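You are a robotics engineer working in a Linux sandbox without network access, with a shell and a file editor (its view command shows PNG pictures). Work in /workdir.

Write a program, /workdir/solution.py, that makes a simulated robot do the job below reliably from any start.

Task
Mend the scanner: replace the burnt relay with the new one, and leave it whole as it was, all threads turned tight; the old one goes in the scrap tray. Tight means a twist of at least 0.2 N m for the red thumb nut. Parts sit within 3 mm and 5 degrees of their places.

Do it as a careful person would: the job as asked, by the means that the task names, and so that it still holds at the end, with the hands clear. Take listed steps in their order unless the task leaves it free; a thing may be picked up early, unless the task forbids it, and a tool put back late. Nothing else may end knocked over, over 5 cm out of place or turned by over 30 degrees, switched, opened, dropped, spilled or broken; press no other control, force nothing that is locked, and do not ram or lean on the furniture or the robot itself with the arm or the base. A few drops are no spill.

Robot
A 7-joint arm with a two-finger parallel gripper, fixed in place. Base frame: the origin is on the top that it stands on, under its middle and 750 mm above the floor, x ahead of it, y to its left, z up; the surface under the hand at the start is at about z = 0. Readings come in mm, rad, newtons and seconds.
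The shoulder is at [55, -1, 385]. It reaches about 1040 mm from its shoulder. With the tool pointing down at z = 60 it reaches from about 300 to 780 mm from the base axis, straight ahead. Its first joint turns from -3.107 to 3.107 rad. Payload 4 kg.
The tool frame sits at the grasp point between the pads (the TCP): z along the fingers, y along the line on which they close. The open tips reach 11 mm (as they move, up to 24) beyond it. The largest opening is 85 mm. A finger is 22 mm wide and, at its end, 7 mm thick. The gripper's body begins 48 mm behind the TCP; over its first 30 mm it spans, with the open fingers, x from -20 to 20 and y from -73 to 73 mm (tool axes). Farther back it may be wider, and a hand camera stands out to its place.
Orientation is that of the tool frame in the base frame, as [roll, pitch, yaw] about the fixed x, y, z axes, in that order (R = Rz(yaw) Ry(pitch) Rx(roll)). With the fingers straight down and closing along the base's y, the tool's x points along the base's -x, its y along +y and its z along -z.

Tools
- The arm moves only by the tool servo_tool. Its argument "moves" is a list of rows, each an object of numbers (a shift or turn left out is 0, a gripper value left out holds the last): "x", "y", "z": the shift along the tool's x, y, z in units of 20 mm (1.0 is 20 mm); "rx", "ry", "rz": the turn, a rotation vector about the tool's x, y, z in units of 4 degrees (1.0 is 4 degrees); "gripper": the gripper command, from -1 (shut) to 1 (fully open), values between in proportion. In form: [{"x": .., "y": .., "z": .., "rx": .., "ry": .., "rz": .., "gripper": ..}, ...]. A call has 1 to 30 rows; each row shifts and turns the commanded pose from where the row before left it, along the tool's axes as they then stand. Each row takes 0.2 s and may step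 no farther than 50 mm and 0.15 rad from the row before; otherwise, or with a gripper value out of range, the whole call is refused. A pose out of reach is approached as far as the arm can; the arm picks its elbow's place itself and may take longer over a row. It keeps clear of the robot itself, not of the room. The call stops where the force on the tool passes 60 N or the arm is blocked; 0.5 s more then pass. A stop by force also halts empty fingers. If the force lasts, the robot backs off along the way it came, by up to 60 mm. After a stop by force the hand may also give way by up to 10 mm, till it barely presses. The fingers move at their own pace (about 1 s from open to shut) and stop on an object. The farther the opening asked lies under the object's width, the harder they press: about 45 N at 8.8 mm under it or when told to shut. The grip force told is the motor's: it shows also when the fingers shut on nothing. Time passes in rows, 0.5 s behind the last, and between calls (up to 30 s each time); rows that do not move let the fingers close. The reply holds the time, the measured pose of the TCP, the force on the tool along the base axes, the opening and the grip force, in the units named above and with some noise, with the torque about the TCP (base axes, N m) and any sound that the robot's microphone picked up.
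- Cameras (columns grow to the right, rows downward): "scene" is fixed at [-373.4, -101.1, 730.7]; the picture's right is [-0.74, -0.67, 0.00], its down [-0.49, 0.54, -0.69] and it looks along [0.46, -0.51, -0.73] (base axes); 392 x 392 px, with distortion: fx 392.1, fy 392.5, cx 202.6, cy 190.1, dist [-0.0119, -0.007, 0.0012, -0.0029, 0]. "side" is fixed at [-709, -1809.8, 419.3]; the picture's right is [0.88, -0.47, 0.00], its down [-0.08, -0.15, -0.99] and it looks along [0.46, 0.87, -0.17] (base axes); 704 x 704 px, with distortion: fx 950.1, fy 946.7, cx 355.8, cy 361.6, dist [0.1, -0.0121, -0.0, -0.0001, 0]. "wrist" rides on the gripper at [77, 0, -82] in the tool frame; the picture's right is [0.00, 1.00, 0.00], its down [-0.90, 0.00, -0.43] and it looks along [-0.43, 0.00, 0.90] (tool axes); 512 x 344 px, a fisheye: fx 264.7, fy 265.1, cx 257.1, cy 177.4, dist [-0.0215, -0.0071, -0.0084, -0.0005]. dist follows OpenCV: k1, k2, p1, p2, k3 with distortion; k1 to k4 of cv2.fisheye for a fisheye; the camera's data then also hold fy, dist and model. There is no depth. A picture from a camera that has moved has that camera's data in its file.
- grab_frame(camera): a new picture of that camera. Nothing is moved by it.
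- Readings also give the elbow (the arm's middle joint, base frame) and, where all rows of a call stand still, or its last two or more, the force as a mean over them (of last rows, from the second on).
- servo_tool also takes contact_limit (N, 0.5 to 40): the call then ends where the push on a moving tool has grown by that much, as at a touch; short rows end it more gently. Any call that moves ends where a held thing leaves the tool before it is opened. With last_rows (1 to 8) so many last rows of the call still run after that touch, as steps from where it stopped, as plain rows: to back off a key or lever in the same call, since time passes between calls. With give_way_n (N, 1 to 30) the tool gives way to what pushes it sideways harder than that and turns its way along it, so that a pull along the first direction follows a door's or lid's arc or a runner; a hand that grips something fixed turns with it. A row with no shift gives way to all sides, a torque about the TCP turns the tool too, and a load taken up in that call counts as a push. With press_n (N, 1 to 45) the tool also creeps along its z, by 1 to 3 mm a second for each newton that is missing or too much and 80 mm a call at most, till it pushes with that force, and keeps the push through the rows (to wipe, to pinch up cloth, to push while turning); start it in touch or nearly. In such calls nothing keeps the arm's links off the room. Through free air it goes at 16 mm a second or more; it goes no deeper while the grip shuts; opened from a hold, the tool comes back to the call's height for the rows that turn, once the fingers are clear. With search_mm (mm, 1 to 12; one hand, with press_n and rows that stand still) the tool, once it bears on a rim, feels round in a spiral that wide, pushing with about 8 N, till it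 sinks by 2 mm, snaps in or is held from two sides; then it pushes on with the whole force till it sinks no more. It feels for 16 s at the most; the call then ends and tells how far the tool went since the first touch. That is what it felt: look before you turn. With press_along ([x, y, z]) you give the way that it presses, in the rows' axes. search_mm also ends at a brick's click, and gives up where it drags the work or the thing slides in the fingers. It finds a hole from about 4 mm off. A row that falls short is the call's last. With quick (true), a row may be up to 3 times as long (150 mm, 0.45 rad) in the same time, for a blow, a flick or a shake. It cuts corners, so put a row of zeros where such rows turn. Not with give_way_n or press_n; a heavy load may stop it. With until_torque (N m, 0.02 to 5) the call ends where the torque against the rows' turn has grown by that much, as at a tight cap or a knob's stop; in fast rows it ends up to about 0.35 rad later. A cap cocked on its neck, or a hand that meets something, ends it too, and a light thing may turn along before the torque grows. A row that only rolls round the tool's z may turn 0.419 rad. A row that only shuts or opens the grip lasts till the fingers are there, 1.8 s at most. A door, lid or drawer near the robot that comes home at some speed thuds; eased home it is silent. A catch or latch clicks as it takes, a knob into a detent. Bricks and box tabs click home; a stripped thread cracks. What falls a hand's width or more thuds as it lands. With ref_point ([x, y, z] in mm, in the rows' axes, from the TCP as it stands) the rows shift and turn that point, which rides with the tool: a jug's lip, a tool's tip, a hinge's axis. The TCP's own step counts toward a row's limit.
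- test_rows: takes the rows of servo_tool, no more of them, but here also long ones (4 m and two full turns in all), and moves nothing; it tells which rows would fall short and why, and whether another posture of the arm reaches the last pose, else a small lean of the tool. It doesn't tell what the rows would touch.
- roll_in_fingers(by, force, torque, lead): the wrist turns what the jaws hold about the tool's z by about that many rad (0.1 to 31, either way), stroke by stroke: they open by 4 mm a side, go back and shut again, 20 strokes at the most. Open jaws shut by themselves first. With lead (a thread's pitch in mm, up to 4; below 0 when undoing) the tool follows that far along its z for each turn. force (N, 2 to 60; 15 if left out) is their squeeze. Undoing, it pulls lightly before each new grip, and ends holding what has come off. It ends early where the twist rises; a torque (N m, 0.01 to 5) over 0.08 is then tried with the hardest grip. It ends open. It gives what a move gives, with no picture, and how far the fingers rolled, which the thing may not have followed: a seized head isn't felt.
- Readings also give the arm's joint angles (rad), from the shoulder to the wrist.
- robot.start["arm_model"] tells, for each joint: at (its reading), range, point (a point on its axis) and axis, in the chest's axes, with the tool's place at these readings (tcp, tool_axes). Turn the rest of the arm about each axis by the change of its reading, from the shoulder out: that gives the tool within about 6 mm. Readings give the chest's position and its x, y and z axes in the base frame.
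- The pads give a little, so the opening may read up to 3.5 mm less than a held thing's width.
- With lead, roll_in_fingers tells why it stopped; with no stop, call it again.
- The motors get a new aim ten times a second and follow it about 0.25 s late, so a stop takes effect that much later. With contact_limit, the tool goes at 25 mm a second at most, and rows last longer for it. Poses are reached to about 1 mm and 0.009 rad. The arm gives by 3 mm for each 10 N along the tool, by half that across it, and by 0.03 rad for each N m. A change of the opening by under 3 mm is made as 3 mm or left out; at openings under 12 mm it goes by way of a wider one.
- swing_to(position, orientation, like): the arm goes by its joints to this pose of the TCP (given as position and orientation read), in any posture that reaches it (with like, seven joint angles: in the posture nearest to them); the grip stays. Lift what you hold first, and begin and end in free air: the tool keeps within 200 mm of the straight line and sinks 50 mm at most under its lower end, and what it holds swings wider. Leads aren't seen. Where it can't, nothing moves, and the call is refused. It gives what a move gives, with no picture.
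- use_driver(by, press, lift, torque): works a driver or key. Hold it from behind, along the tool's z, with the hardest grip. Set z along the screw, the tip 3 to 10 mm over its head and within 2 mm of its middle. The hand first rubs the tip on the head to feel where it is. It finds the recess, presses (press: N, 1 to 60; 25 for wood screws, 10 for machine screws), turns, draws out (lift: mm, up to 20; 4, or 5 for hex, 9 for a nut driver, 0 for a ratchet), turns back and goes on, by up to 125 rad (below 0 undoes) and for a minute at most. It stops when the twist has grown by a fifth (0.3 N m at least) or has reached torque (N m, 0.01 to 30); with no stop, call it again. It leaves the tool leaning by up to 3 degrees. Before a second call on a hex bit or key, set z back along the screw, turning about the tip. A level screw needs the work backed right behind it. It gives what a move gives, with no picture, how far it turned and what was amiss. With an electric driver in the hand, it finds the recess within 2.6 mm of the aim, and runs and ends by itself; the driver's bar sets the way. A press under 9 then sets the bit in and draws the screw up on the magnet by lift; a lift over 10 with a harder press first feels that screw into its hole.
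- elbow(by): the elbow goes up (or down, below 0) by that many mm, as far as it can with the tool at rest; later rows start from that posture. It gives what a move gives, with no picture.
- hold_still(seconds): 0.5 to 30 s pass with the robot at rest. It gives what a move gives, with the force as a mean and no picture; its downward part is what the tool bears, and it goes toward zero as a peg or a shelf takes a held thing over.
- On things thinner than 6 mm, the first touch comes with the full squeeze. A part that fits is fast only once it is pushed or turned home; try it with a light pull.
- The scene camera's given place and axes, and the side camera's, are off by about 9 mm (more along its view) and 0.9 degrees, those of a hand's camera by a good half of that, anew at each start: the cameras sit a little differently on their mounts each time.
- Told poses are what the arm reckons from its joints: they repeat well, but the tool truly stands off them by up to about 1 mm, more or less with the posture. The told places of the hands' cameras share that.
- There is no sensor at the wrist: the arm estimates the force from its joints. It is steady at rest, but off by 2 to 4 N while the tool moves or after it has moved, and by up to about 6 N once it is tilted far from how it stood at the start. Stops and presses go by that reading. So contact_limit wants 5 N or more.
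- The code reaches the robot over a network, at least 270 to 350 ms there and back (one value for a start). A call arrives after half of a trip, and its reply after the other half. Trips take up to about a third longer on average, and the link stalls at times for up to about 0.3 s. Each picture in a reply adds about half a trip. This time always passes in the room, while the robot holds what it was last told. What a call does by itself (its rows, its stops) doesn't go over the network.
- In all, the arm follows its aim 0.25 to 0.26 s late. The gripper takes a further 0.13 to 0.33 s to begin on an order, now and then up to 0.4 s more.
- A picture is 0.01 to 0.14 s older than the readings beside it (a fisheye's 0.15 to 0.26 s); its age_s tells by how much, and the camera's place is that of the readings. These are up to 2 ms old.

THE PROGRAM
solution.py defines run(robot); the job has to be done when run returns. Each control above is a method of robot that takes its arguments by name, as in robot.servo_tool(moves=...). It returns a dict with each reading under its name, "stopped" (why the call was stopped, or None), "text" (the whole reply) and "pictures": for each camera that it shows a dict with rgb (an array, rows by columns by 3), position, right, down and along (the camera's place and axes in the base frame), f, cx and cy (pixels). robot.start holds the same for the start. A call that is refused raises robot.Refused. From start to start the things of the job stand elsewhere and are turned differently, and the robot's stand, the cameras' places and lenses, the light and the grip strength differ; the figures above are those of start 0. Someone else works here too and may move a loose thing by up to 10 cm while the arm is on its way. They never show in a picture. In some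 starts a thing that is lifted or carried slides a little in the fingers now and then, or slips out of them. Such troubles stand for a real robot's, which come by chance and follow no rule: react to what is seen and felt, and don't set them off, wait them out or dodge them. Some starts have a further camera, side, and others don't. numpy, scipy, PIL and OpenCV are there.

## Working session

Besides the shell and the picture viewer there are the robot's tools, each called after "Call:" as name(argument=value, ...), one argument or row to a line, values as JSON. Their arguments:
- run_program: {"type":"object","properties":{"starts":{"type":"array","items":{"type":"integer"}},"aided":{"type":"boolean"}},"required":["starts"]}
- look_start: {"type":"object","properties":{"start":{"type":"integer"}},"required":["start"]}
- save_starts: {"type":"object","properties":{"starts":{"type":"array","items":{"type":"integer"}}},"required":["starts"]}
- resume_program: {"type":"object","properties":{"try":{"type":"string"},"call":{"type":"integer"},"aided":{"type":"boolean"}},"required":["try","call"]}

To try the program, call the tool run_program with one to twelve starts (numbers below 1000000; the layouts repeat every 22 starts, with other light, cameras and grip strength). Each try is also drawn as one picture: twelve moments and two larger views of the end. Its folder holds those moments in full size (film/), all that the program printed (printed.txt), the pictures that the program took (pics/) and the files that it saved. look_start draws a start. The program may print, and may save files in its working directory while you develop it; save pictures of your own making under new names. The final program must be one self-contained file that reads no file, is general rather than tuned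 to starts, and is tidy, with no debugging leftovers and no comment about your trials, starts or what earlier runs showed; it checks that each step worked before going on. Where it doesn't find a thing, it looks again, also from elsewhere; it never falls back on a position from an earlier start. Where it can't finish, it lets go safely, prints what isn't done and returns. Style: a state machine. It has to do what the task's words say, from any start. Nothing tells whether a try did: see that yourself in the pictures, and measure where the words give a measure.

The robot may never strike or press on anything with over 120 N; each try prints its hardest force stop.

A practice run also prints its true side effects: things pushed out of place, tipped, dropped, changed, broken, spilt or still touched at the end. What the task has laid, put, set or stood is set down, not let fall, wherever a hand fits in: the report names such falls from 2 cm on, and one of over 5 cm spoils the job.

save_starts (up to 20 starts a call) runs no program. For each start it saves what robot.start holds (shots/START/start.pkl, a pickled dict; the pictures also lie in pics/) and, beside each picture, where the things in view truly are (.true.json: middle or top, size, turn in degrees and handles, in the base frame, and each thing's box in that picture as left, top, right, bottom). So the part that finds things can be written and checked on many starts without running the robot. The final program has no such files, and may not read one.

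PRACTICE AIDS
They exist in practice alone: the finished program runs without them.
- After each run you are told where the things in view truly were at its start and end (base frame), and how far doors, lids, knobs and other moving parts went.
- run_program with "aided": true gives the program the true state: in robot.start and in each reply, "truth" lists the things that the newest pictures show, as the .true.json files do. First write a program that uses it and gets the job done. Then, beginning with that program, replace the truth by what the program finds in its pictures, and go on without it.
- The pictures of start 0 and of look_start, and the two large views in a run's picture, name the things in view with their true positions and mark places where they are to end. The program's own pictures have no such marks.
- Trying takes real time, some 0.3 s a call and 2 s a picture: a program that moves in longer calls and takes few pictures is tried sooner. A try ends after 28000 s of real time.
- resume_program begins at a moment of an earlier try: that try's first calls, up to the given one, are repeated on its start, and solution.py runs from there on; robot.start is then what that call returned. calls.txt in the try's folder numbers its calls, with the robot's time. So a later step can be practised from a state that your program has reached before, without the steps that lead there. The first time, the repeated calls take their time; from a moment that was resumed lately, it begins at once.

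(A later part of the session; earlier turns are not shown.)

```bash
cd /workdir && wc -l src/*.py && cat src/10_head.py src/20_shapes.py src/30_models.py
```

```text
   99 src/10_head.py
  119 src/20_shapes.py
  166 src/30_models.py
  154 src/40_view.py
  176 src/50_find.py
  301 src/60_arm.py
  117 src/70_plan.py
  677 src/80_job.py
 1809 total
"""Replace the burnt relay of the scanner and close the scanner again.

Lengths are in mm, forces in N, headings and leans in degrees.  A pose is a
4 x 4 matrix in the base frame unless its name says otherwise.
"""
import collections
import copy
import functools
import itertools

import cv2
import numpy as np
from scipy.spatial.transform import Rotation


# ---------------------------------------------------------------- geometry

ALONG, ACROSS, UP = np.eye(3)
ARM_AXIS = np.array([60.0, 0.0, 0.0])


def pose(position=(0, 0, 0), axes=np.eye(3)):
    matrix = np.eye(4)
    matrix[:3, :3], matrix[:3, 3] = axes, position
    return matrix


def turn(vector):
    return Rotation.from_rotvec(vector).as_matrix()


def turn_vector(axes):
    return Rotation.from_matrix(axes).as_rotvec()


def flat(x, y, heading=0.0, z=0.0):
    """An upright pose."""
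    return pose((x, y, z), turn(UP * np.radians(heading)))


def down(heading, lean=0.0):
    """Tool axes with the camera side toward heading; a lean swings the fingers that way too."""
    return turn(UP * np.radians(heading)) @ np.diag([1.0, -1.0, -1.0]) @ turn([0, np.radians(lean), 0])


def shifted(matrix, shift):
    return pose(matrix[:3, 3] + shift, matrix[:3, :3])


def at_height(matrix, z):
    return shifted(matrix, UP * (z - matrix[2, 3]))


def apply(matrix, points):
    return np.asarray(points, float) @ matrix[:3, :3].T + matrix[:3, 3]


def inverse(matrix):
    return pose(-matrix[:3, 3] @ matrix[:3, :3], matrix[:3, :3].T)


def unit(heading):
    return np.array([np.cos(np.radians(heading)), np.sin(np.radians(heading)), 0.0])


def bearing(vector):
    return np.degrees(np.arctan2(vector[1], vector[0]))


def wrap(angle, period=360.0):
    return (angle + period / 2) % period - period / 2


def azimuth(point):
    return bearing(point[:2] - ARM_AXIS[:2])


def radius(point):
    return np.hypot(point[..., 0] - ARM_AXIS[0], point[..., 1] - ARM_AXIS[1])


def apart(a, b):
    """Level distance between two poses."""
    return np.linalg.norm(a[:2, 3] - b[:2, 3])


def facing_like(place, before):
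    """Of a pose and its half turn, the one that is turned less from an earlier pose."""
    return place @ flat(0, 0, 180) if before is not None and place[:3, 0] @ before[:3, 0] < 0 else place


def angle_between(a, b):
    return np.degrees(np.arccos(np.clip(a @ b, -1, 1)))


def finger_reach(opening):
    """How far the finger tips stand beyond the TCP."""
    return np.sqrt(57.15 ** 2 - (opening / 2 - 5.3) ** 2) - 33.15


# ---------------------------------------------------------------- shapes

# A tone is a mix of red, green and blue that is higher inside a shape than around it.
RED = np.array([1.0, -0.5, -0.5])
GREEN = np.array([-0.8, 1.3, -0.5])
BLUE = np.array([-0.8, -0.2, 1.0])
ORANGE = np.array([1.0, -0.3, -0.7])
LIGHT = np.array([0.33, 0.34, 0.33])
CREAM = np.array([1.0, 0.3, -1.0])
WHITE_ON_BLUE = np.array([0.8, 0.2, 0.0])
WHITE_ON_ORANGE = np.array([0.0, 0.2, 0.8])
DARK = -LIGHT


def rectangle(length, width, x=0.0, y=0.0):
    return np.array([[1, 1], [-1, 1], [-1, -1], [1, -1]]) * [length / 2, width / 2] + [x, y]


def circle(diameter, x=0.0, y=0.0, sides=24):
    angles = np.arange(sides) * 2 * np.pi / sides
    return np.stack([np.cos(angles), np.sin(angles)], 1) * diameter / 2 + [x, y]


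class Shape:
    """Convex blocks and flat marks, kept as points on their edges and as planes that hide."""

    def __init__(self, spacing=4.0):
        self.spacing = spacing
        self.edges = np.zeros((0, 6, 3))    # point, tangent, outward, two face normals, tone
        self.solids = []
        self.corners = np.zeros((0, 3))

    def _edge(self, start, end, outward, first, second, tone):
        length = np.linalg.norm(end - start)
        count = max(1, int(length / self.spacing + 0.37))
        rows = np.tile([start, (end - start) / length, outward, first, second, tone], (count, 1, 1))
        rows[:, 0] += np.outer((np.arange(count) + 0.5) / count, end - start)
        self.edges = np.concatenate([self.edges, rows])

    @staticmethod
    def _sides(outline, z):
        points = np.column_stack([outline, np.full(len(outline), z)])
        following = np.roll(points, -1, 0)
        normals = np.cross(following - points, UP)
        return points, following, normals / np.linalg.norm(normals, axis=1, keepdims=True)

    def mark(self, outline, z, tone, facing=1):
        for start, end, normal in zip(*self._sides(outline, z)):
            self._edge(start, end, normal, UP * facing, np.zeros(3), tone)
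        return self

    def block(self, outline, low, high, tone=None):
        points, following, normals = self._sides(outline, low)
        rise = UP * (high - low)
        offsets = np.append((points * normals).sum(1), [high, -low])
        self.solids.append((np.vstack([normals, UP, -UP]), offsets))
        self.corners = np.vstack([self.corners, points, points + rise])
        if tone is not None:
            for start, end, normal, before in zip(points, following, normals, np.roll(normals, 1, 0)):
                self._edge(start, end, normal - UP, normal, -UP, tone)
                self._edge(start + rise, end + rise, normal + UP, normal, UP, tone)
                self._edge(start, start + rise, normal + before, normal, before, tone)
        return self

    def add(self, other, place=np.eye(4), edges=True):
        """Take in another shape; without its edges it only hides."""
        if edges:
            rows = other.edges.copy()
            rows[:, :5] = rows[:, :5] @ place[:3, :3].T
            rows[:, 0] += place[:3, 3]
            self.edges = np.concatenate([self.edges, rows])
        for normals, offsets in other.solids:
            normals = normals @ place[:3, :3].T
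            self.solids.append((normals, offsets + normals @ place[:3, 3]))
        self.corners = np.vstack([self.corners, apply(place, other.corners)])
        return self

    def middle(self):
        return (self.corners.min(0) + self.corners.max(0)) / 2

    def balls(self):
        """Points on the shape, as balls without size."""
        return np.pad(np.vstack([self.corners, self.edges[::3, 0]]), ((0, 0), (0, 1)))

    def hides(self, eye, points, skin=0.15):
        """Which points lie behind a block, seen from the eye."""
        hidden, rays = np.zeros(len(points), bool), (points - eye).T
        for normals, offsets in self.solids:
            speed = normals @ rays
            speed[np.abs(speed) < 1e-9] = 1e-9
            crossing = (offsets - skin - normals @ eye)[:, None] / speed
            enter = np.where(speed < 0, crossing, 0).max(0)
            leave = np.where(speed > 0, crossing, 1).min(0)
            hidden |= np.maximum(enter, 0) < np.minimum(leave, 1)
        return hidden

    def outline(self, eye):
        """The edge points that show as a border of the shape, seen from the eye."""
        sight = eye - self.edges[:, 0]
        sight /= np.linalg.norm(sight, axis=1, keepdims=True)
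        first, second = (self.edges[:, 3] * sight).sum(1), (self.edges[:, 4] * sight).sum(1)
        is_mark = ~self.edges[:, 4].any(1)
        rows = self.edges[np.where(is_mark, first > 0.2, first * second < 0)]
        return rows[~self.hides(eye, rows[:, 0] + 0.3 * rows[:, 2])]


def hand_shape(opening):
    """The fingers and their links, in the tool frame."""
    shape, half, tip = Shape(), opening / 2, finger_reach(opening)
    for side in (-1, 1):
        shape.block(rectangle(25, 10, 0, side * (half + 4.5)), tip - 40, tip + 1)
        shape.block(rectangle(31, 32, 0, side * (half + 15)), tip - 62, tip - 36)
        shape.block(rectangle(42, 68, 0, side * 43), -100, tip - 52)
    return shape.block(rectangle(48, 60), -120, -52)


# ---------------------------------------------------------------- the things

POSTS = (-88.0, 88.0)
POST_TOP = 107.0
SOCKETS = (-54.0, -18.0, 18.0, 54.0)
SOCKET_FLOOR, SOCKET_RIM = 23.5, 31.0
NUT_SEAT = 95.0


def chassis_shape():
    shape = Shape().block(rectangle(236, 126), 0, 14.4).block(rectangle(220, 110), 14.4, 22.6)
    shape.mark(rectangle(220, 110), 22.6, GREEN)
    for x in POSTS:
        shape.block(circle(13, x, sides=6), 22.6, 55).block(circle(6, x, sides=6), 55, POST_TOP)
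    for x in SOCKETS:
        shape.block(rectangle(17, 27, x), 22.6, SOCKET_RIM - 0.5)
    return shape


def relay_shape(tone, label=None):
    shape = Shape(2.3).block(rectangle(15.9, 27.8), 7.1, 31, tone).block(rectangle(10, 20), 0, 7, DARK)
    shape.middle = 19 * UP
    return shape if label is None else shape.mark(rectangle(9.5, 16.4), 31.1, label)


def bar_shape():
    shape = Shape().block(rectangle(200, 22), 0, 10, ORANGE)
    for x in POSTS:
        shape.block(circle(15.3, x, sides=16), 10, 16.4, WHITE_ON_ORANGE)
    return shape


def driver_shape():
    shape = Shape().block(rectangle(200, 54), 0, 1.7, GREEN).block(rectangle(40, 21.6), 1.7, 17, -GREEN)
    for x in POSTS:
        shape.block(circle(15.2, x, sides=16), 1.7, 20.3, LIGHT)
    for x in (-60, -38, 38, 60):
        shape.block(rectangle(7.5, 19.8, x), 1.7, 5.4, -GREEN)
    return shape


def shield_shape():
    outline = rectangle(200, 56)
    shape = Shape().block(outline, 0, 4).mark(outline, 4, LIGHT).mark(outline, 0, LIGHT, facing=-1)
    for x in (-66, -58, -50, -42, 42, 50, 58, 66):
        shape.mark(rectangle(2.8, 35.7, x), 4.6, DARK)
    return shape.block(rectangle(49, 11.5), 4, 19.5, DARK)


def tray_shape():
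    shape = Shape().block(rectangle(110, 100), 0, 4)
    for side in (-1, 1):
        shape.block(rectangle(4, 100, side * 53), 4, 29.8).block(rectangle(110, 4, 0, side * 48), 4, 29.8)
    shape.edges = Shape().block(rectangle(110, 100), 10, 29.8, RED).edges
    return shape


def leaflet_shape():
    """The sloping card; the origin is the middle of its foot and it rises toward +y."""
    card = Shape(30).block(rectangle(420, 306, 0, 153), -6, 0).mark(rectangle(420, 306, 0, 153), 0, CREAM)
    shape = Shape().add(card, pose((0, 0, 5.6), turn([np.radians(60), 0, 0])))
    for back, height in ((45, 60), (90, 140), (135, 220)):
        shape.block(rectangle(420, 200 - back, 0, 100 + back / 2), 0, height)
    return shape


CHASSIS, BAR, DRIVER, SHIELD, LEAFLET = chassis_shape(), bar_shape(), driver_shape(), shield_shape(), leaflet_shape()
GOOD_RELAY, BURNT_RELAY = relay_shape(BLUE, WHITE_ON_BLUE), relay_shape(DARK)
NUT = Shape().block(circle(12, sides=8), 0, 5.7).block(circle(26.1), 5.7, 16.6, RED)
NUT.mark(circle(6.5, sides=10), 16.6, -RED)
TRAY = tray_shape()
HOLDER = Shape().block(rectangle(60, 60), 0, 6.5, DARK).block(rectangle(20, 30), 6.5, 15.7)
HOLDER.mark(rectangle(11, 21), 15.7, DARK)
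STAND = Shape().block(rectangle(230, 357, 15, 43.5), 0, 104).block(circle(64, -50, 168, 8), 0, 1200)
STAND.block(circle(120, 60, 0, 8), 0, 450)
WALL = Shape().block(rectangle(3000, 100, 0, 290), 0, 1200)


def resting(shape, roll, pitch=0.0):
    """A shape's pose on the bench after a turn about x and then y, with its middle over the origin."""
    axes = Rotation.from_euler('xy', [roll, pitch], degrees=True).as_matrix()
    shift = -axes @ shape.middle
    return pose((*shift[:2], -(shape.corners @ axes[2]).min()), axes)


def tumbles(shape):
    """All the ways in which a fallen part may be tilted."""
    pitches = np.arange(-45, 46, 7.5) if np.ptp(shape.corners) > 100 else np.arange(-67.5, 91, 22.5)
    return [resting(shape, roll, pitch) for roll in np.arange(0, 181, 22.5) for pitch in pitches]


def ladder(shape, *rungs):
    return [[resting(shape, *np.atleast_1d(angles)) for angles in rung] for rung in rungs]


# A hold is a pair of faces to pinch: its middle, its axis and width, and how far the finger tips pass the middle.
Hold = collections.namedtuple('Hold', 'middle axis width depth')

# A kind of part: the TCP's height and the width when it is taken upright, the turns that leave it the same,
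# its other holds, and its ladder.  Each rung of the ladder is a way of resting on the bench, upright first,
# followed by the tilts from which the part falls into that rest.
Kind = collections.namedtuple('Kind', 'height width spins holds ladder')


def plate_holds(width, thickness):
    holds = [Hold((x, 0, thickness / 2), ACROSS, width, thickness / 2 + 5) for x in (0, -30, 30)]
    return holds + [Hold((0, side * (width / 2 - 8), thickness / 2), UP, thickness, 5) for side in (-1, 1)]


RELAY_KIND = Kind(36.0, 27.7, (0, 180),
                  [Hold((0, 0, 19), ACROSS, 27.8, 10), Hold((0, 0, 19), ALONG, 15.9, 10), Hold((0, 0, 15.5), UP, 31, 10)],
                  ladder(GOOD_RELAY, [0], [(0, 90)], [90], [180]))
NUT_KIND = Kind(26.0, 26.0, range(0, 360, 30),
                [Hold((0, 0, 11), unit(spin), 26, 7) for spin in range(0, 180, 30)] + [Hold((0, 0, 8.3), UP, 16.6, 4)],
                ladder(NUT, [0], [39, 55], [90], [180]))
BAR_KIND = Kind(25.7, 22.0, (0, 180),
                [Hold((x, 0, 5), axis, width, depth) for x in (0, -30, 30, -60, 60)
                 for axis, width, depth in ((ACROSS, 22, 3), (UP, 10, 0))],
                ladder(BAR, [0, 30, 45], [90, 120, 135], [180]))
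DRIVER_KIND = Kind(28.0, 21.6, (0, 180), [Hold((0, 0, 10), ACROSS, 21.6, 5)] + plate_holds(54, 1.7),
                   ladder(DRIVER, [0, 30, 45], [136], [180]))
SHIELD_KIND = Kind(29.5, 11.5, (0, 180), [Hold((0, 0, 12), ACROSS, 11.5, 5)] + plate_holds(56, 4),
                   ladder(SHIELD, [0, 30, 45], [145], [180]))

UPRIGHT = [np.eye(4)]
FITTED, LOOSE, HELD, SCRAPPED, LOST = 'fitted', 'loose', 'held', 'scrapped', 'lost'


class Thing:
    """Something on the bench; its place is None while it is not known."""

    def __init__(self, name, shape, place=None):
        self.name, self.shape, self.place = name, shape, place
        self.rests, self.where, self.askew = UPRIGHT, LOOSE, False

    @property
    def middle(self):
        return apply(self.place, self.shape.middle)

    @property
    def top(self):
        return apply(self.place, self.shape.corners)[:, 2].max()

    @property
    def bottom(self):
        return apply(self.place, self.shape.corners)[:, 2].min()


class Part(Thing):
    """A part of the scanner with its seat there; it is askew until it is known to be upright and in reach."""

    def __init__(self, name, shape, kind, seat):
        super().__init__(name, shape)
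        self.kind, self.height, self.width = kind, kind.height, kind.width
        self.rests = [rung[0] for rung in kind.ladder]
        self.seat, self.in_hand = seat, None
        self.where, self.askew = (LOOSE, True) if seat is None else (FITTED, False)


def solids_of(things):
    shape = Shape()
    for thing in things:
        shape.add(thing.shape, thing.place, edges=False)
    return shape
```

```bash
cd /workdir && cat src/40_view.py src/50_find.py
```

```text
# ---------------------------------------------------------------- pictures

class View:
    """One picture with its camera; a hand's view also knows where the fingers are in the way."""

    def __init__(self, picture, tool=None, opening=None, mount=np.zeros(6)):
        self.image = cv2.GaussianBlur(np.asarray(picture['rgb'], np.float32), (0, 0), 0.6)
        self.told = pose(picture['position'], np.array([picture[k] for k in ('right', 'down', 'along')]).T)
        self.focal = np.array([picture['f'], picture.get('fy', picture['f'])])
        self.centre = np.array([picture['cx'], picture['cy']])
        self.fisheye = picture.get('model') == 'fisheye'
        self.distortion = np.append(picture.get('dist', []), np.zeros(5))
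        self.mount = mount
        self.screen = Shape() if tool is None else Shape().add(hand_shape(opening), tool)

    def behind(self, things):
        """The same view, knowing that these things hide what lies behind them."""
        view = copy.copy(self)
        view.screen = solids_of(things).add(self.screen)
        return view

    def camera(self, mount=None):
        mount = self.mount if mount is None else mount
        return self.told @ pose(mount[:3], turn(np.radians(mount[3:])))

    @property
    def eye(self):
        return self.camera()[:3, 3]

    def project(self, points, mount=None):
        """Pixels of points; those outside the lens's field go far off the picture."""
        local, k = apply(inverse(self.camera(mount)), points), self.distortion
        off_axis = np.hypot(local[..., 0], local[..., 1]) + 1e-9
        angle = np.arctan2(off_axis, local[..., 2])
        if self.fisheye:
            plane = local[..., :2] * (angle * np.polyval([*k[3::-1], 1], angle ** 2) / off_axis)[..., None]
        else:
            x, y = (local[..., i] / np.maximum(local[..., 2], 1e-3) for i in (0, 1))
            square = x * x + y * y
            gain = np.polyval([k[4], k[1], k[0], 1], square)
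            plane = np.stack([x * gain + 2 * k[2] * x * y + k[3] * (square + 2 * x * x),
                              y * gain + 2 * k[3] * x * y + k[2] * (square + 2 * y * y)], -1)
        plane[angle > (0.98 if self.fisheye else 0.85)] = -10
        return plane * self.focal + self.centre

    def inside(self, pixels, margin=2):
        height, width = self.image.shape[:2]
        return ((pixels >= margin) & (pixels <= [width - 1 - margin, height - 1 - margin])).all(-1)

    def colours(self, pixels):
        pixels = np.asarray(pixels, np.float32)
        return cv2.remap(self.image, pixels[..., 0], pixels[..., 1], cv2.INTER_LINEAR,
                         borderMode=cv2.BORDER_REPLICATE)

    def shows(self, points):
        points = np.asarray(points, float)
        hidden = self.screen.hides(self.eye, points.reshape(-1, 3), 0).reshape(points.shape[:-1])
        return self.inside(self.project(points)) & ~hidden


class Borders:
    """Where a view shows the borders of a shape, looked for within so many pixels of its pose."""

    def __init__(self, view, shape, place, reach):
        rows = shape.outline(apply(inverse(place), view.eye))
        rows = rows[view.shows(apply(place, rows[:, 0] + rows[:, 2]))]
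        pixels, ahead, outward = (view.project(apply(place, rows[:, 0] + step))
                                  for step in (0, 0.1 * rows[:, 1], 0.1 * rows[:, 2]))
        good = view.inside(pixels) & view.inside(ahead) & (np.linalg.norm(ahead - pixels, axis=1) > 1e-3)
        rows, pixels, along, outward = rows[good], pixels[good], (ahead - pixels)[good], (outward - pixels)[good]
        along /= np.linalg.norm(along, axis=1, keepdims=True)
        normals = along[:, ::-1] * [1, -1]
        self.normals = normals * np.sign((normals * outward).sum(1, keepdims=True))
        self.view, self.points = view, rows[:, 0]
        self.offsets, self.strength = np.zeros(len(rows)), np.zeros(len(rows))
        if len(rows):
            self._search(pixels, along, rows[:, 5], reach)
        self.targets = (pixels * self.normals).sum(1) + self.offsets

    def _search(self, pixels, along, tones, reach):
        steps = np.arange(-reach - 1.5, reach + 1.6, 0.5)
        lines = pixels[:, None] + steps[None, :, None] * self.normals[:, None]
        colours = sum(self.view.colours(lines + side * along[:, None]) for side in (-0.8, 0, 0.8)) / 3
        profile = np.einsum('nsc,nc->ns', colours, tones)
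        drop, steps = profile[:, :-4] - profile[:, 4:], steps[2:-2]
        before, middle, after = drop[:, :-2], drop[:, 1:-1], drop[:, 2:]
        peaks = np.where((middle >= before) & (middle > after), np.maximum(middle, 0), 0)
        best = (np.sqrt(peaks) * np.exp(-0.5 * (steps[1:-1] / reach) ** 2)).argmax(1)
        before, middle, after, peak = (a[np.arange(len(best)), best] for a in (before, middle, after, peaks))
        fraction = (before - after) / np.minimum(before - 2 * middle + after, -1e-6)
        self.offsets = steps[1:-1][best] + 0.25 * np.clip(fraction, -1, 1)
        self.strength = np.clip((peak - 4) / 16, 0, 1)

    def misses(self, place, mount=None):
        return (self.view.project(apply(place, self.points), mount) * self.normals).sum(1) - self.targets


def settle(measure, start, play, reaches):
    """Fit parameters to borders; measure(values, reach) gives a miss function and the borders' strength.

    Each parameter is held to its start within its play, and a play of 0 fixes it.  The last
    parameter is the pixels by which blur swells every shape.
    """
    values, play = np.array(start, float), np.array(play, float)
    free = np.flatnonzero(play)
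    for reach in reaches:
        miss, strength = measure(values, reach)
        if len(strength) < 6:
            break
        base = miss(values)
        slopes = np.stack([(miss(values + 0.02 * np.eye(len(values))[i]) - base) / 0.02 for i in free], 1)
        step = np.zeros(len(free))
        for scale in np.geomspace(reach, max(0.5, reach / 5), 5):
            weights = strength / (1 + ((base + slopes @ step) / scale) ** 2) ** 2 / max(0.6, scale) ** 2
            normal = slopes.T @ (slopes * weights[:, None]) + np.diag(play[free] ** -2.0)
            step = -np.linalg.solve(normal, slopes.T @ (weights * base) + (values - start)[free] / play[free] ** 2)
        values[free] += step
    miss, strength = measure(values, 2.0)
    support = strength * np.exp(-0.5 * (miss(values) / 0.9) ** 2)
    return values, support.sum() / max(len(support), 12)


def nudged(place, values, axes=np.eye(3)):
    """A pose shifted (mm) and turned about its origin (degrees) along the given axes."""
    return pose(place[:3, 3] + axes @ values[:3], turn(axes @ np.radians(values[3:6])) @ place[:3, :3])


def fit(views, shape, place, play, axes=np.eye(3), reaches=(6, 4, 3, 2, 2)):
    """The pose that lays a shape's borders on the views, and the share of them that is confirmed."""
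    def measure(values, reach):
        found = [Borders(view, shape, nudged(place, values, axes), reach) for view in views]
        return (lambda v: np.concatenate([b.misses(nudged(place, v, axes)) for b in found]) + v[6],
                np.concatenate([b.strength for b in found]))

    values, quality = settle(measure, np.zeros(7), [*play, 0.15], reaches)
    return nudged(place, values, axes), quality


def fit_mount(views, shape, place, mount):
    """Learn how the hand's camera truly sits, from views of one thing on the bench from several sides."""
    def measure(values, reach):
        for view in views:
            view.mount = values[6:12]
        found = [Borders(view, shape, nudged(place, values), reach) for view in views]
        return (lambda v: np.concatenate([b.misses(nudged(place, v), v[6:12]) for b in found]) + v[12],
                np.concatenate([b.strength for b in found]))

    start = np.concatenate([np.zeros(6), mount, [0]])
    play = [20, 20, 0, 0, 0, 10, 8, 8, 8, 1.5, 1.5, 1.5, 0.3]
    values, quality = settle(measure, start, play, (14, 12, 9, 6, 4, 3, 2, 2))
    return values[6:12], nudged(place, values), quality


# ---------------------------------------------------------------- finding things

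def bench_grid(centre, count, cell):
    """Points on the bench, count cells to each side of a centre; the first index runs along x."""
    steps = np.arange(-count, count + 1) * cell
    return np.stack(np.broadcast_arrays(steps[:, None] + centre[0], steps[None] + centre[1], 0.0), -1)


def border_maps(view, grid, tone, directions):
    """For each direction, how clearly the tone drops that way at each point of a level grid."""
    pixels = view.project(grid)
    level = cv2.GaussianBlur(view.colours(pixels) @ tone.astype(np.float32), (0, 0), 0.8)
    slope_x, slope_y = np.gradient(level)
    size = np.hypot(slope_x, slope_y) + 1e-6
    weight = np.minimum(size / 6, 1) * cv2.erode(view.inside(pixels).astype(np.uint8), np.ones((5, 5)))
    ways = circle(2, sides=directions).astype(np.float32)
    agreement = np.maximum(np.tensordot(ways, -np.array([slope_x, slope_y]) / size, 1), 0)
    return weight * np.square(np.square(agreement))


def borders_from_above(shape, count):
    """Some points on the borders that a shape shows from above, their outward bearings and their tones."""
    rows = np.vstack([shape.outline(400 * unit(side) + 1000 * UP) for side in range(45, 360, 90)])
    rows = rows[np.abs(rows[:, 1, 2]) < 0.9]
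    rows = rows[np.linspace(0, len(rows) - 1, count).astype(int)]
    normals = np.cross(rows[:, 1], UP)
    return rows[:, 0], bearing(normals.T * np.sign((normals * rows[:, 2]).sum(1))), list(map(tuple, rows[:, 5]))


def guesses(views, shape, rests, centre, span, ceiling=0.0, directions=24):
    """The likeliest poses of a shape within a span of a centre, by a vote of its edges.

    Each rest is tried at every heading, and raised off the bench up to the ceiling.
    """
    size = np.linalg.norm(shape.edges[:, 0] - shape.middle, axis=1).max()
    cell = max(min(size / 12, 4.0), span / 130, 2.5 if ceiling else 1.0)
    borders = [borders_from_above(Shape().add(shape, rest), 60 if ceiling else 90) for rest in rests]
    reach = max(np.linalg.norm(points[:, :2], axis=1).max() for points, _, _ in borders)
    inner, rim, rises = int(span / cell), int(reach / cell) + 1, np.arange(0, int(ceiling / cell) + 1, 2)
    grid, width = bench_grid(centre, inner + rim, cell), 2 * inner + 1

    @functools.cache
    def plane(level, tone):
        maps = sum(border_maps(view, grid + UP * level * cell, np.array(tone), directions) for view in views)
        return (maps * 255 / len(views)).astype(np.uint8)

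    @functools.cache
    def stack(level, tone):
        return np.stack([plane(level + rise, tone) for rise in rises], 1)

    found = []
    for rest, (points, outward, tones) in zip(rests, borders):
        stacks = [stack(round(z / cell), tone) for z, tone in zip(points[:, 2], tones)]
        best, best_heading = np.zeros((2, len(rises), width, width), np.int16)
        for heading in range(0, 360, int(np.degrees(2 * cell / reach)) or 1):
            cells = np.round(apply(flat(0, 0, heading), points)[:, :2] / cell).astype(int) + rim
            ways = np.round((outward + heading) * directions / 360).astype(int) % directions
            score = np.zeros_like(best)
            for maps, way, (i, j) in zip(stacks, ways, cells):
                score += maps[way, :, i:i + width, j:j + width]
            best_heading[score > best] = heading
            best = np.maximum(best, score)
        top = best.max(0)
        peaks = np.argwhere((top == cv2.dilate(top, np.ones((9, 9)))) & (top > 10 * len(points)))
        for i, j in peaks[np.argsort(-top[tuple(peaks.T)])[:40]]:
            k = best[:, i, j].argmax()
            found.append((top[i, j], flat(*grid[i + rim, j + rim, :2], best_heading[k, i, j], rises[k] * cell) @ rest))
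    return [place for _, place in sorted(found, key=lambda guess: -guess[0])]


def quarter_turns(shape, place):
    """A pose turned round the shape's middle, about whichever of its axes stands upright."""
    axis, middle = np.eye(3)[np.abs(place[2, :3]).argmax()], pose(shape.middle)
    return [place @ middle @ pose(axes=turn(axis * quarter * np.pi / 2)) @ inverse(middle) for quarter in range(4)]


def locate(views, shape, rests, centre, span, allowed=lambda place: True, rise=0.0, tilt=0.0, ceiling=0.0,
           hunch=None):
    """The pose of a shape that the views confirm best, and how well they do."""
    def plausible(place):
        return any(view.shows(apply(place, shape.middle)) for view in views) and allowed(place)

    def evidence(found):
        place, quality = found
        return allowed(place) * quality ** 2 * sum(len(Borders(view, shape, place, 2).points) for view in views)

    def best_of(places):
        play, reaches = [10, 10, rise, tilt, tilt, 10], (8, 6, 4, 3, 2, 2)
        return max((fit(views, shape, place, play, reaches=reaches) for place in places), key=evidence)

    votes = filter(plausible, guesses(views, shape, rests, centre, span, ceiling))
    likeliest = list(itertools.islice(votes, 60 if ceiling else 8)) + ([] if hunch is None else [hunch])
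    if not likeliest:
        return None, 0.0
    place, quality = best_of(quarter_turns(shape, best_of(likeliest)[0]))
    return place, quality * allowed(place)


def front_edge(views, leaflet, things):
    """The straight step in brightness where the bench ends, as a pose whose +y side is the top."""
    corners, best = solids_of(things).corners, (0.0, None)
    for angle in np.arange(-8, 8.1, 0.5):
        frame = leaflet @ flat(0, 0, angle)
        across = apply(inverse(frame), corners)[:, 1].min() - np.arange(0.0, 350, 3)
        lines = np.stack(np.broadcast_arrays(np.arange(-250.0, 251, 10)[None], across[:, None], 0.0), -1)
        steps = []
        for view in views:
            inner, outer = (view.project(apply(frame, lines + [0, side, 0])) for side in (4, -4))
            steps.append(np.clip((view.colours(outer) - view.colours(inner)).mean(2) / 16, -1, 1) * view.inside(outer))
        scores = np.abs(np.mean(steps, (0, 2))) * np.linspace(1, 0.6, len(across))
        if scores.max() > best[0]:
            best = scores.max(), frame @ flat(0, across[scores.argmax()])
    return best[1] if best[0] > 0.25 else leaflet @ flat(0, apply(inverse(leaflet), corners)[:, 1].min())


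def stamp(canvas, cells, margin):
    """Fill the hull of some cells, grown by a margin."""
    grown = (cells[:, None] + circle(2 * margin, sides=12)[None]).reshape(-1, 2)
    cv2.fillConvexPoly(canvas, cv2.convexHull(np.round(grown[:, ::-1] * 16).astype(np.int32)), 1, shift=4)
    return canvas


class Bench:
    """A map of the bare top between the leaflet and the front edge."""

    CELL, COUNT = 4.0, 215

    def __init__(self, views, leaflet, edge, things):
        self.grid = bench_grid(ARM_AXIS, self.COUNT, self.CELL)
        self.leaflet, self.edge = leaflet, edge
        strip = self.holds(self.grid)
        points, known = self.grid[strip], solids_of(things)
        bare = np.zeros(len(points), bool)
        for view in views:
            spread = cv2.morphologyEx(view.image, cv2.MORPH_GRADIENT, np.ones((3, 3))).max(2)
            even = spread < 6 + 0.07 * view.image.mean(2)
            near = np.linalg.norm(points - view.eye, axis=1) < 2 * view.eye[2]
            seen = np.flatnonzero(view.shows(points) & near & ~bare)
            seen = seen[~known.hides(view.eye, points[seen], -4)]
            columns, rows = np.round(view.project(points[seen])).astype(int).T
            bare[seen] = even[rows, columns]
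        self.bare = np.zeros(strip.shape, np.uint8)
        self.bare[strip] = bare
        self.bare = cv2.medianBlur(self.bare | self.footprints(things, 24), 3) & strip

    def holds(self, points):
        outward = self.edge[:3, 0] * np.sign(self.edge[:3, 0] @ (self.leaflet[:3, 3] - ARM_AXIS))
        return ((apply(inverse(self.leaflet), points)[..., 1] < 0) & (apply(inverse(self.edge), points)[..., 1] > 0)
                & ((points - ARM_AXIS) @ outward > -20))

    def footprints(self, things, margin):
        covered = np.zeros(self.grid.shape[:2], np.uint8)
        for thing in things:
            cells = (apply(thing.place, thing.shape.corners) - ARM_AXIS)[:, :2] / self.CELL + self.COUNT
            stamp(covered, cells, margin / self.CELL)
        return covered

    def spots(self, outline, things, margin, stride=2):
        """Rows of x, y and heading, in easy reach, where an outline lies on bare top clear of the things."""
        free = self.bare & ~self.footprints(things, 1)
        left, top, width, height = cv2.boundingRect(free)
        window = np.s_[max(top - 1, 0):top + height + 1, max(left - 1, 0):left + width + 1]
        taken, grid = 1 - free[window].astype(np.float32), self.grid[window][::stride, ::stride]
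        handy = (radius(grid) > 270) & (radius(grid) < 685)
        size, found = int((np.linalg.norm(outline, axis=1).max() + margin) / self.CELL) + 2, []
        for heading in bearing(self.edge[:, 0]) + np.arange(0, 180, 15):
            cells = apply(flat(0, 0, heading), np.vstack([outline, -outline]))[:, :2] / self.CELL + size
            kernel = stamp(np.zeros((2 * size + 1,) * 2, np.float32), cells, margin / self.CELL)
            points = grid[(cv2.filter2D(taken, -1, kernel)[::stride, ::stride] < 0.5) & handy]
            found += [points + UP * heading, points + UP * (heading + 180)]
        return np.vstack(found)

    def rule_out(self, thing):
        self.bare &= ~self.footprints([thing], 4)
```

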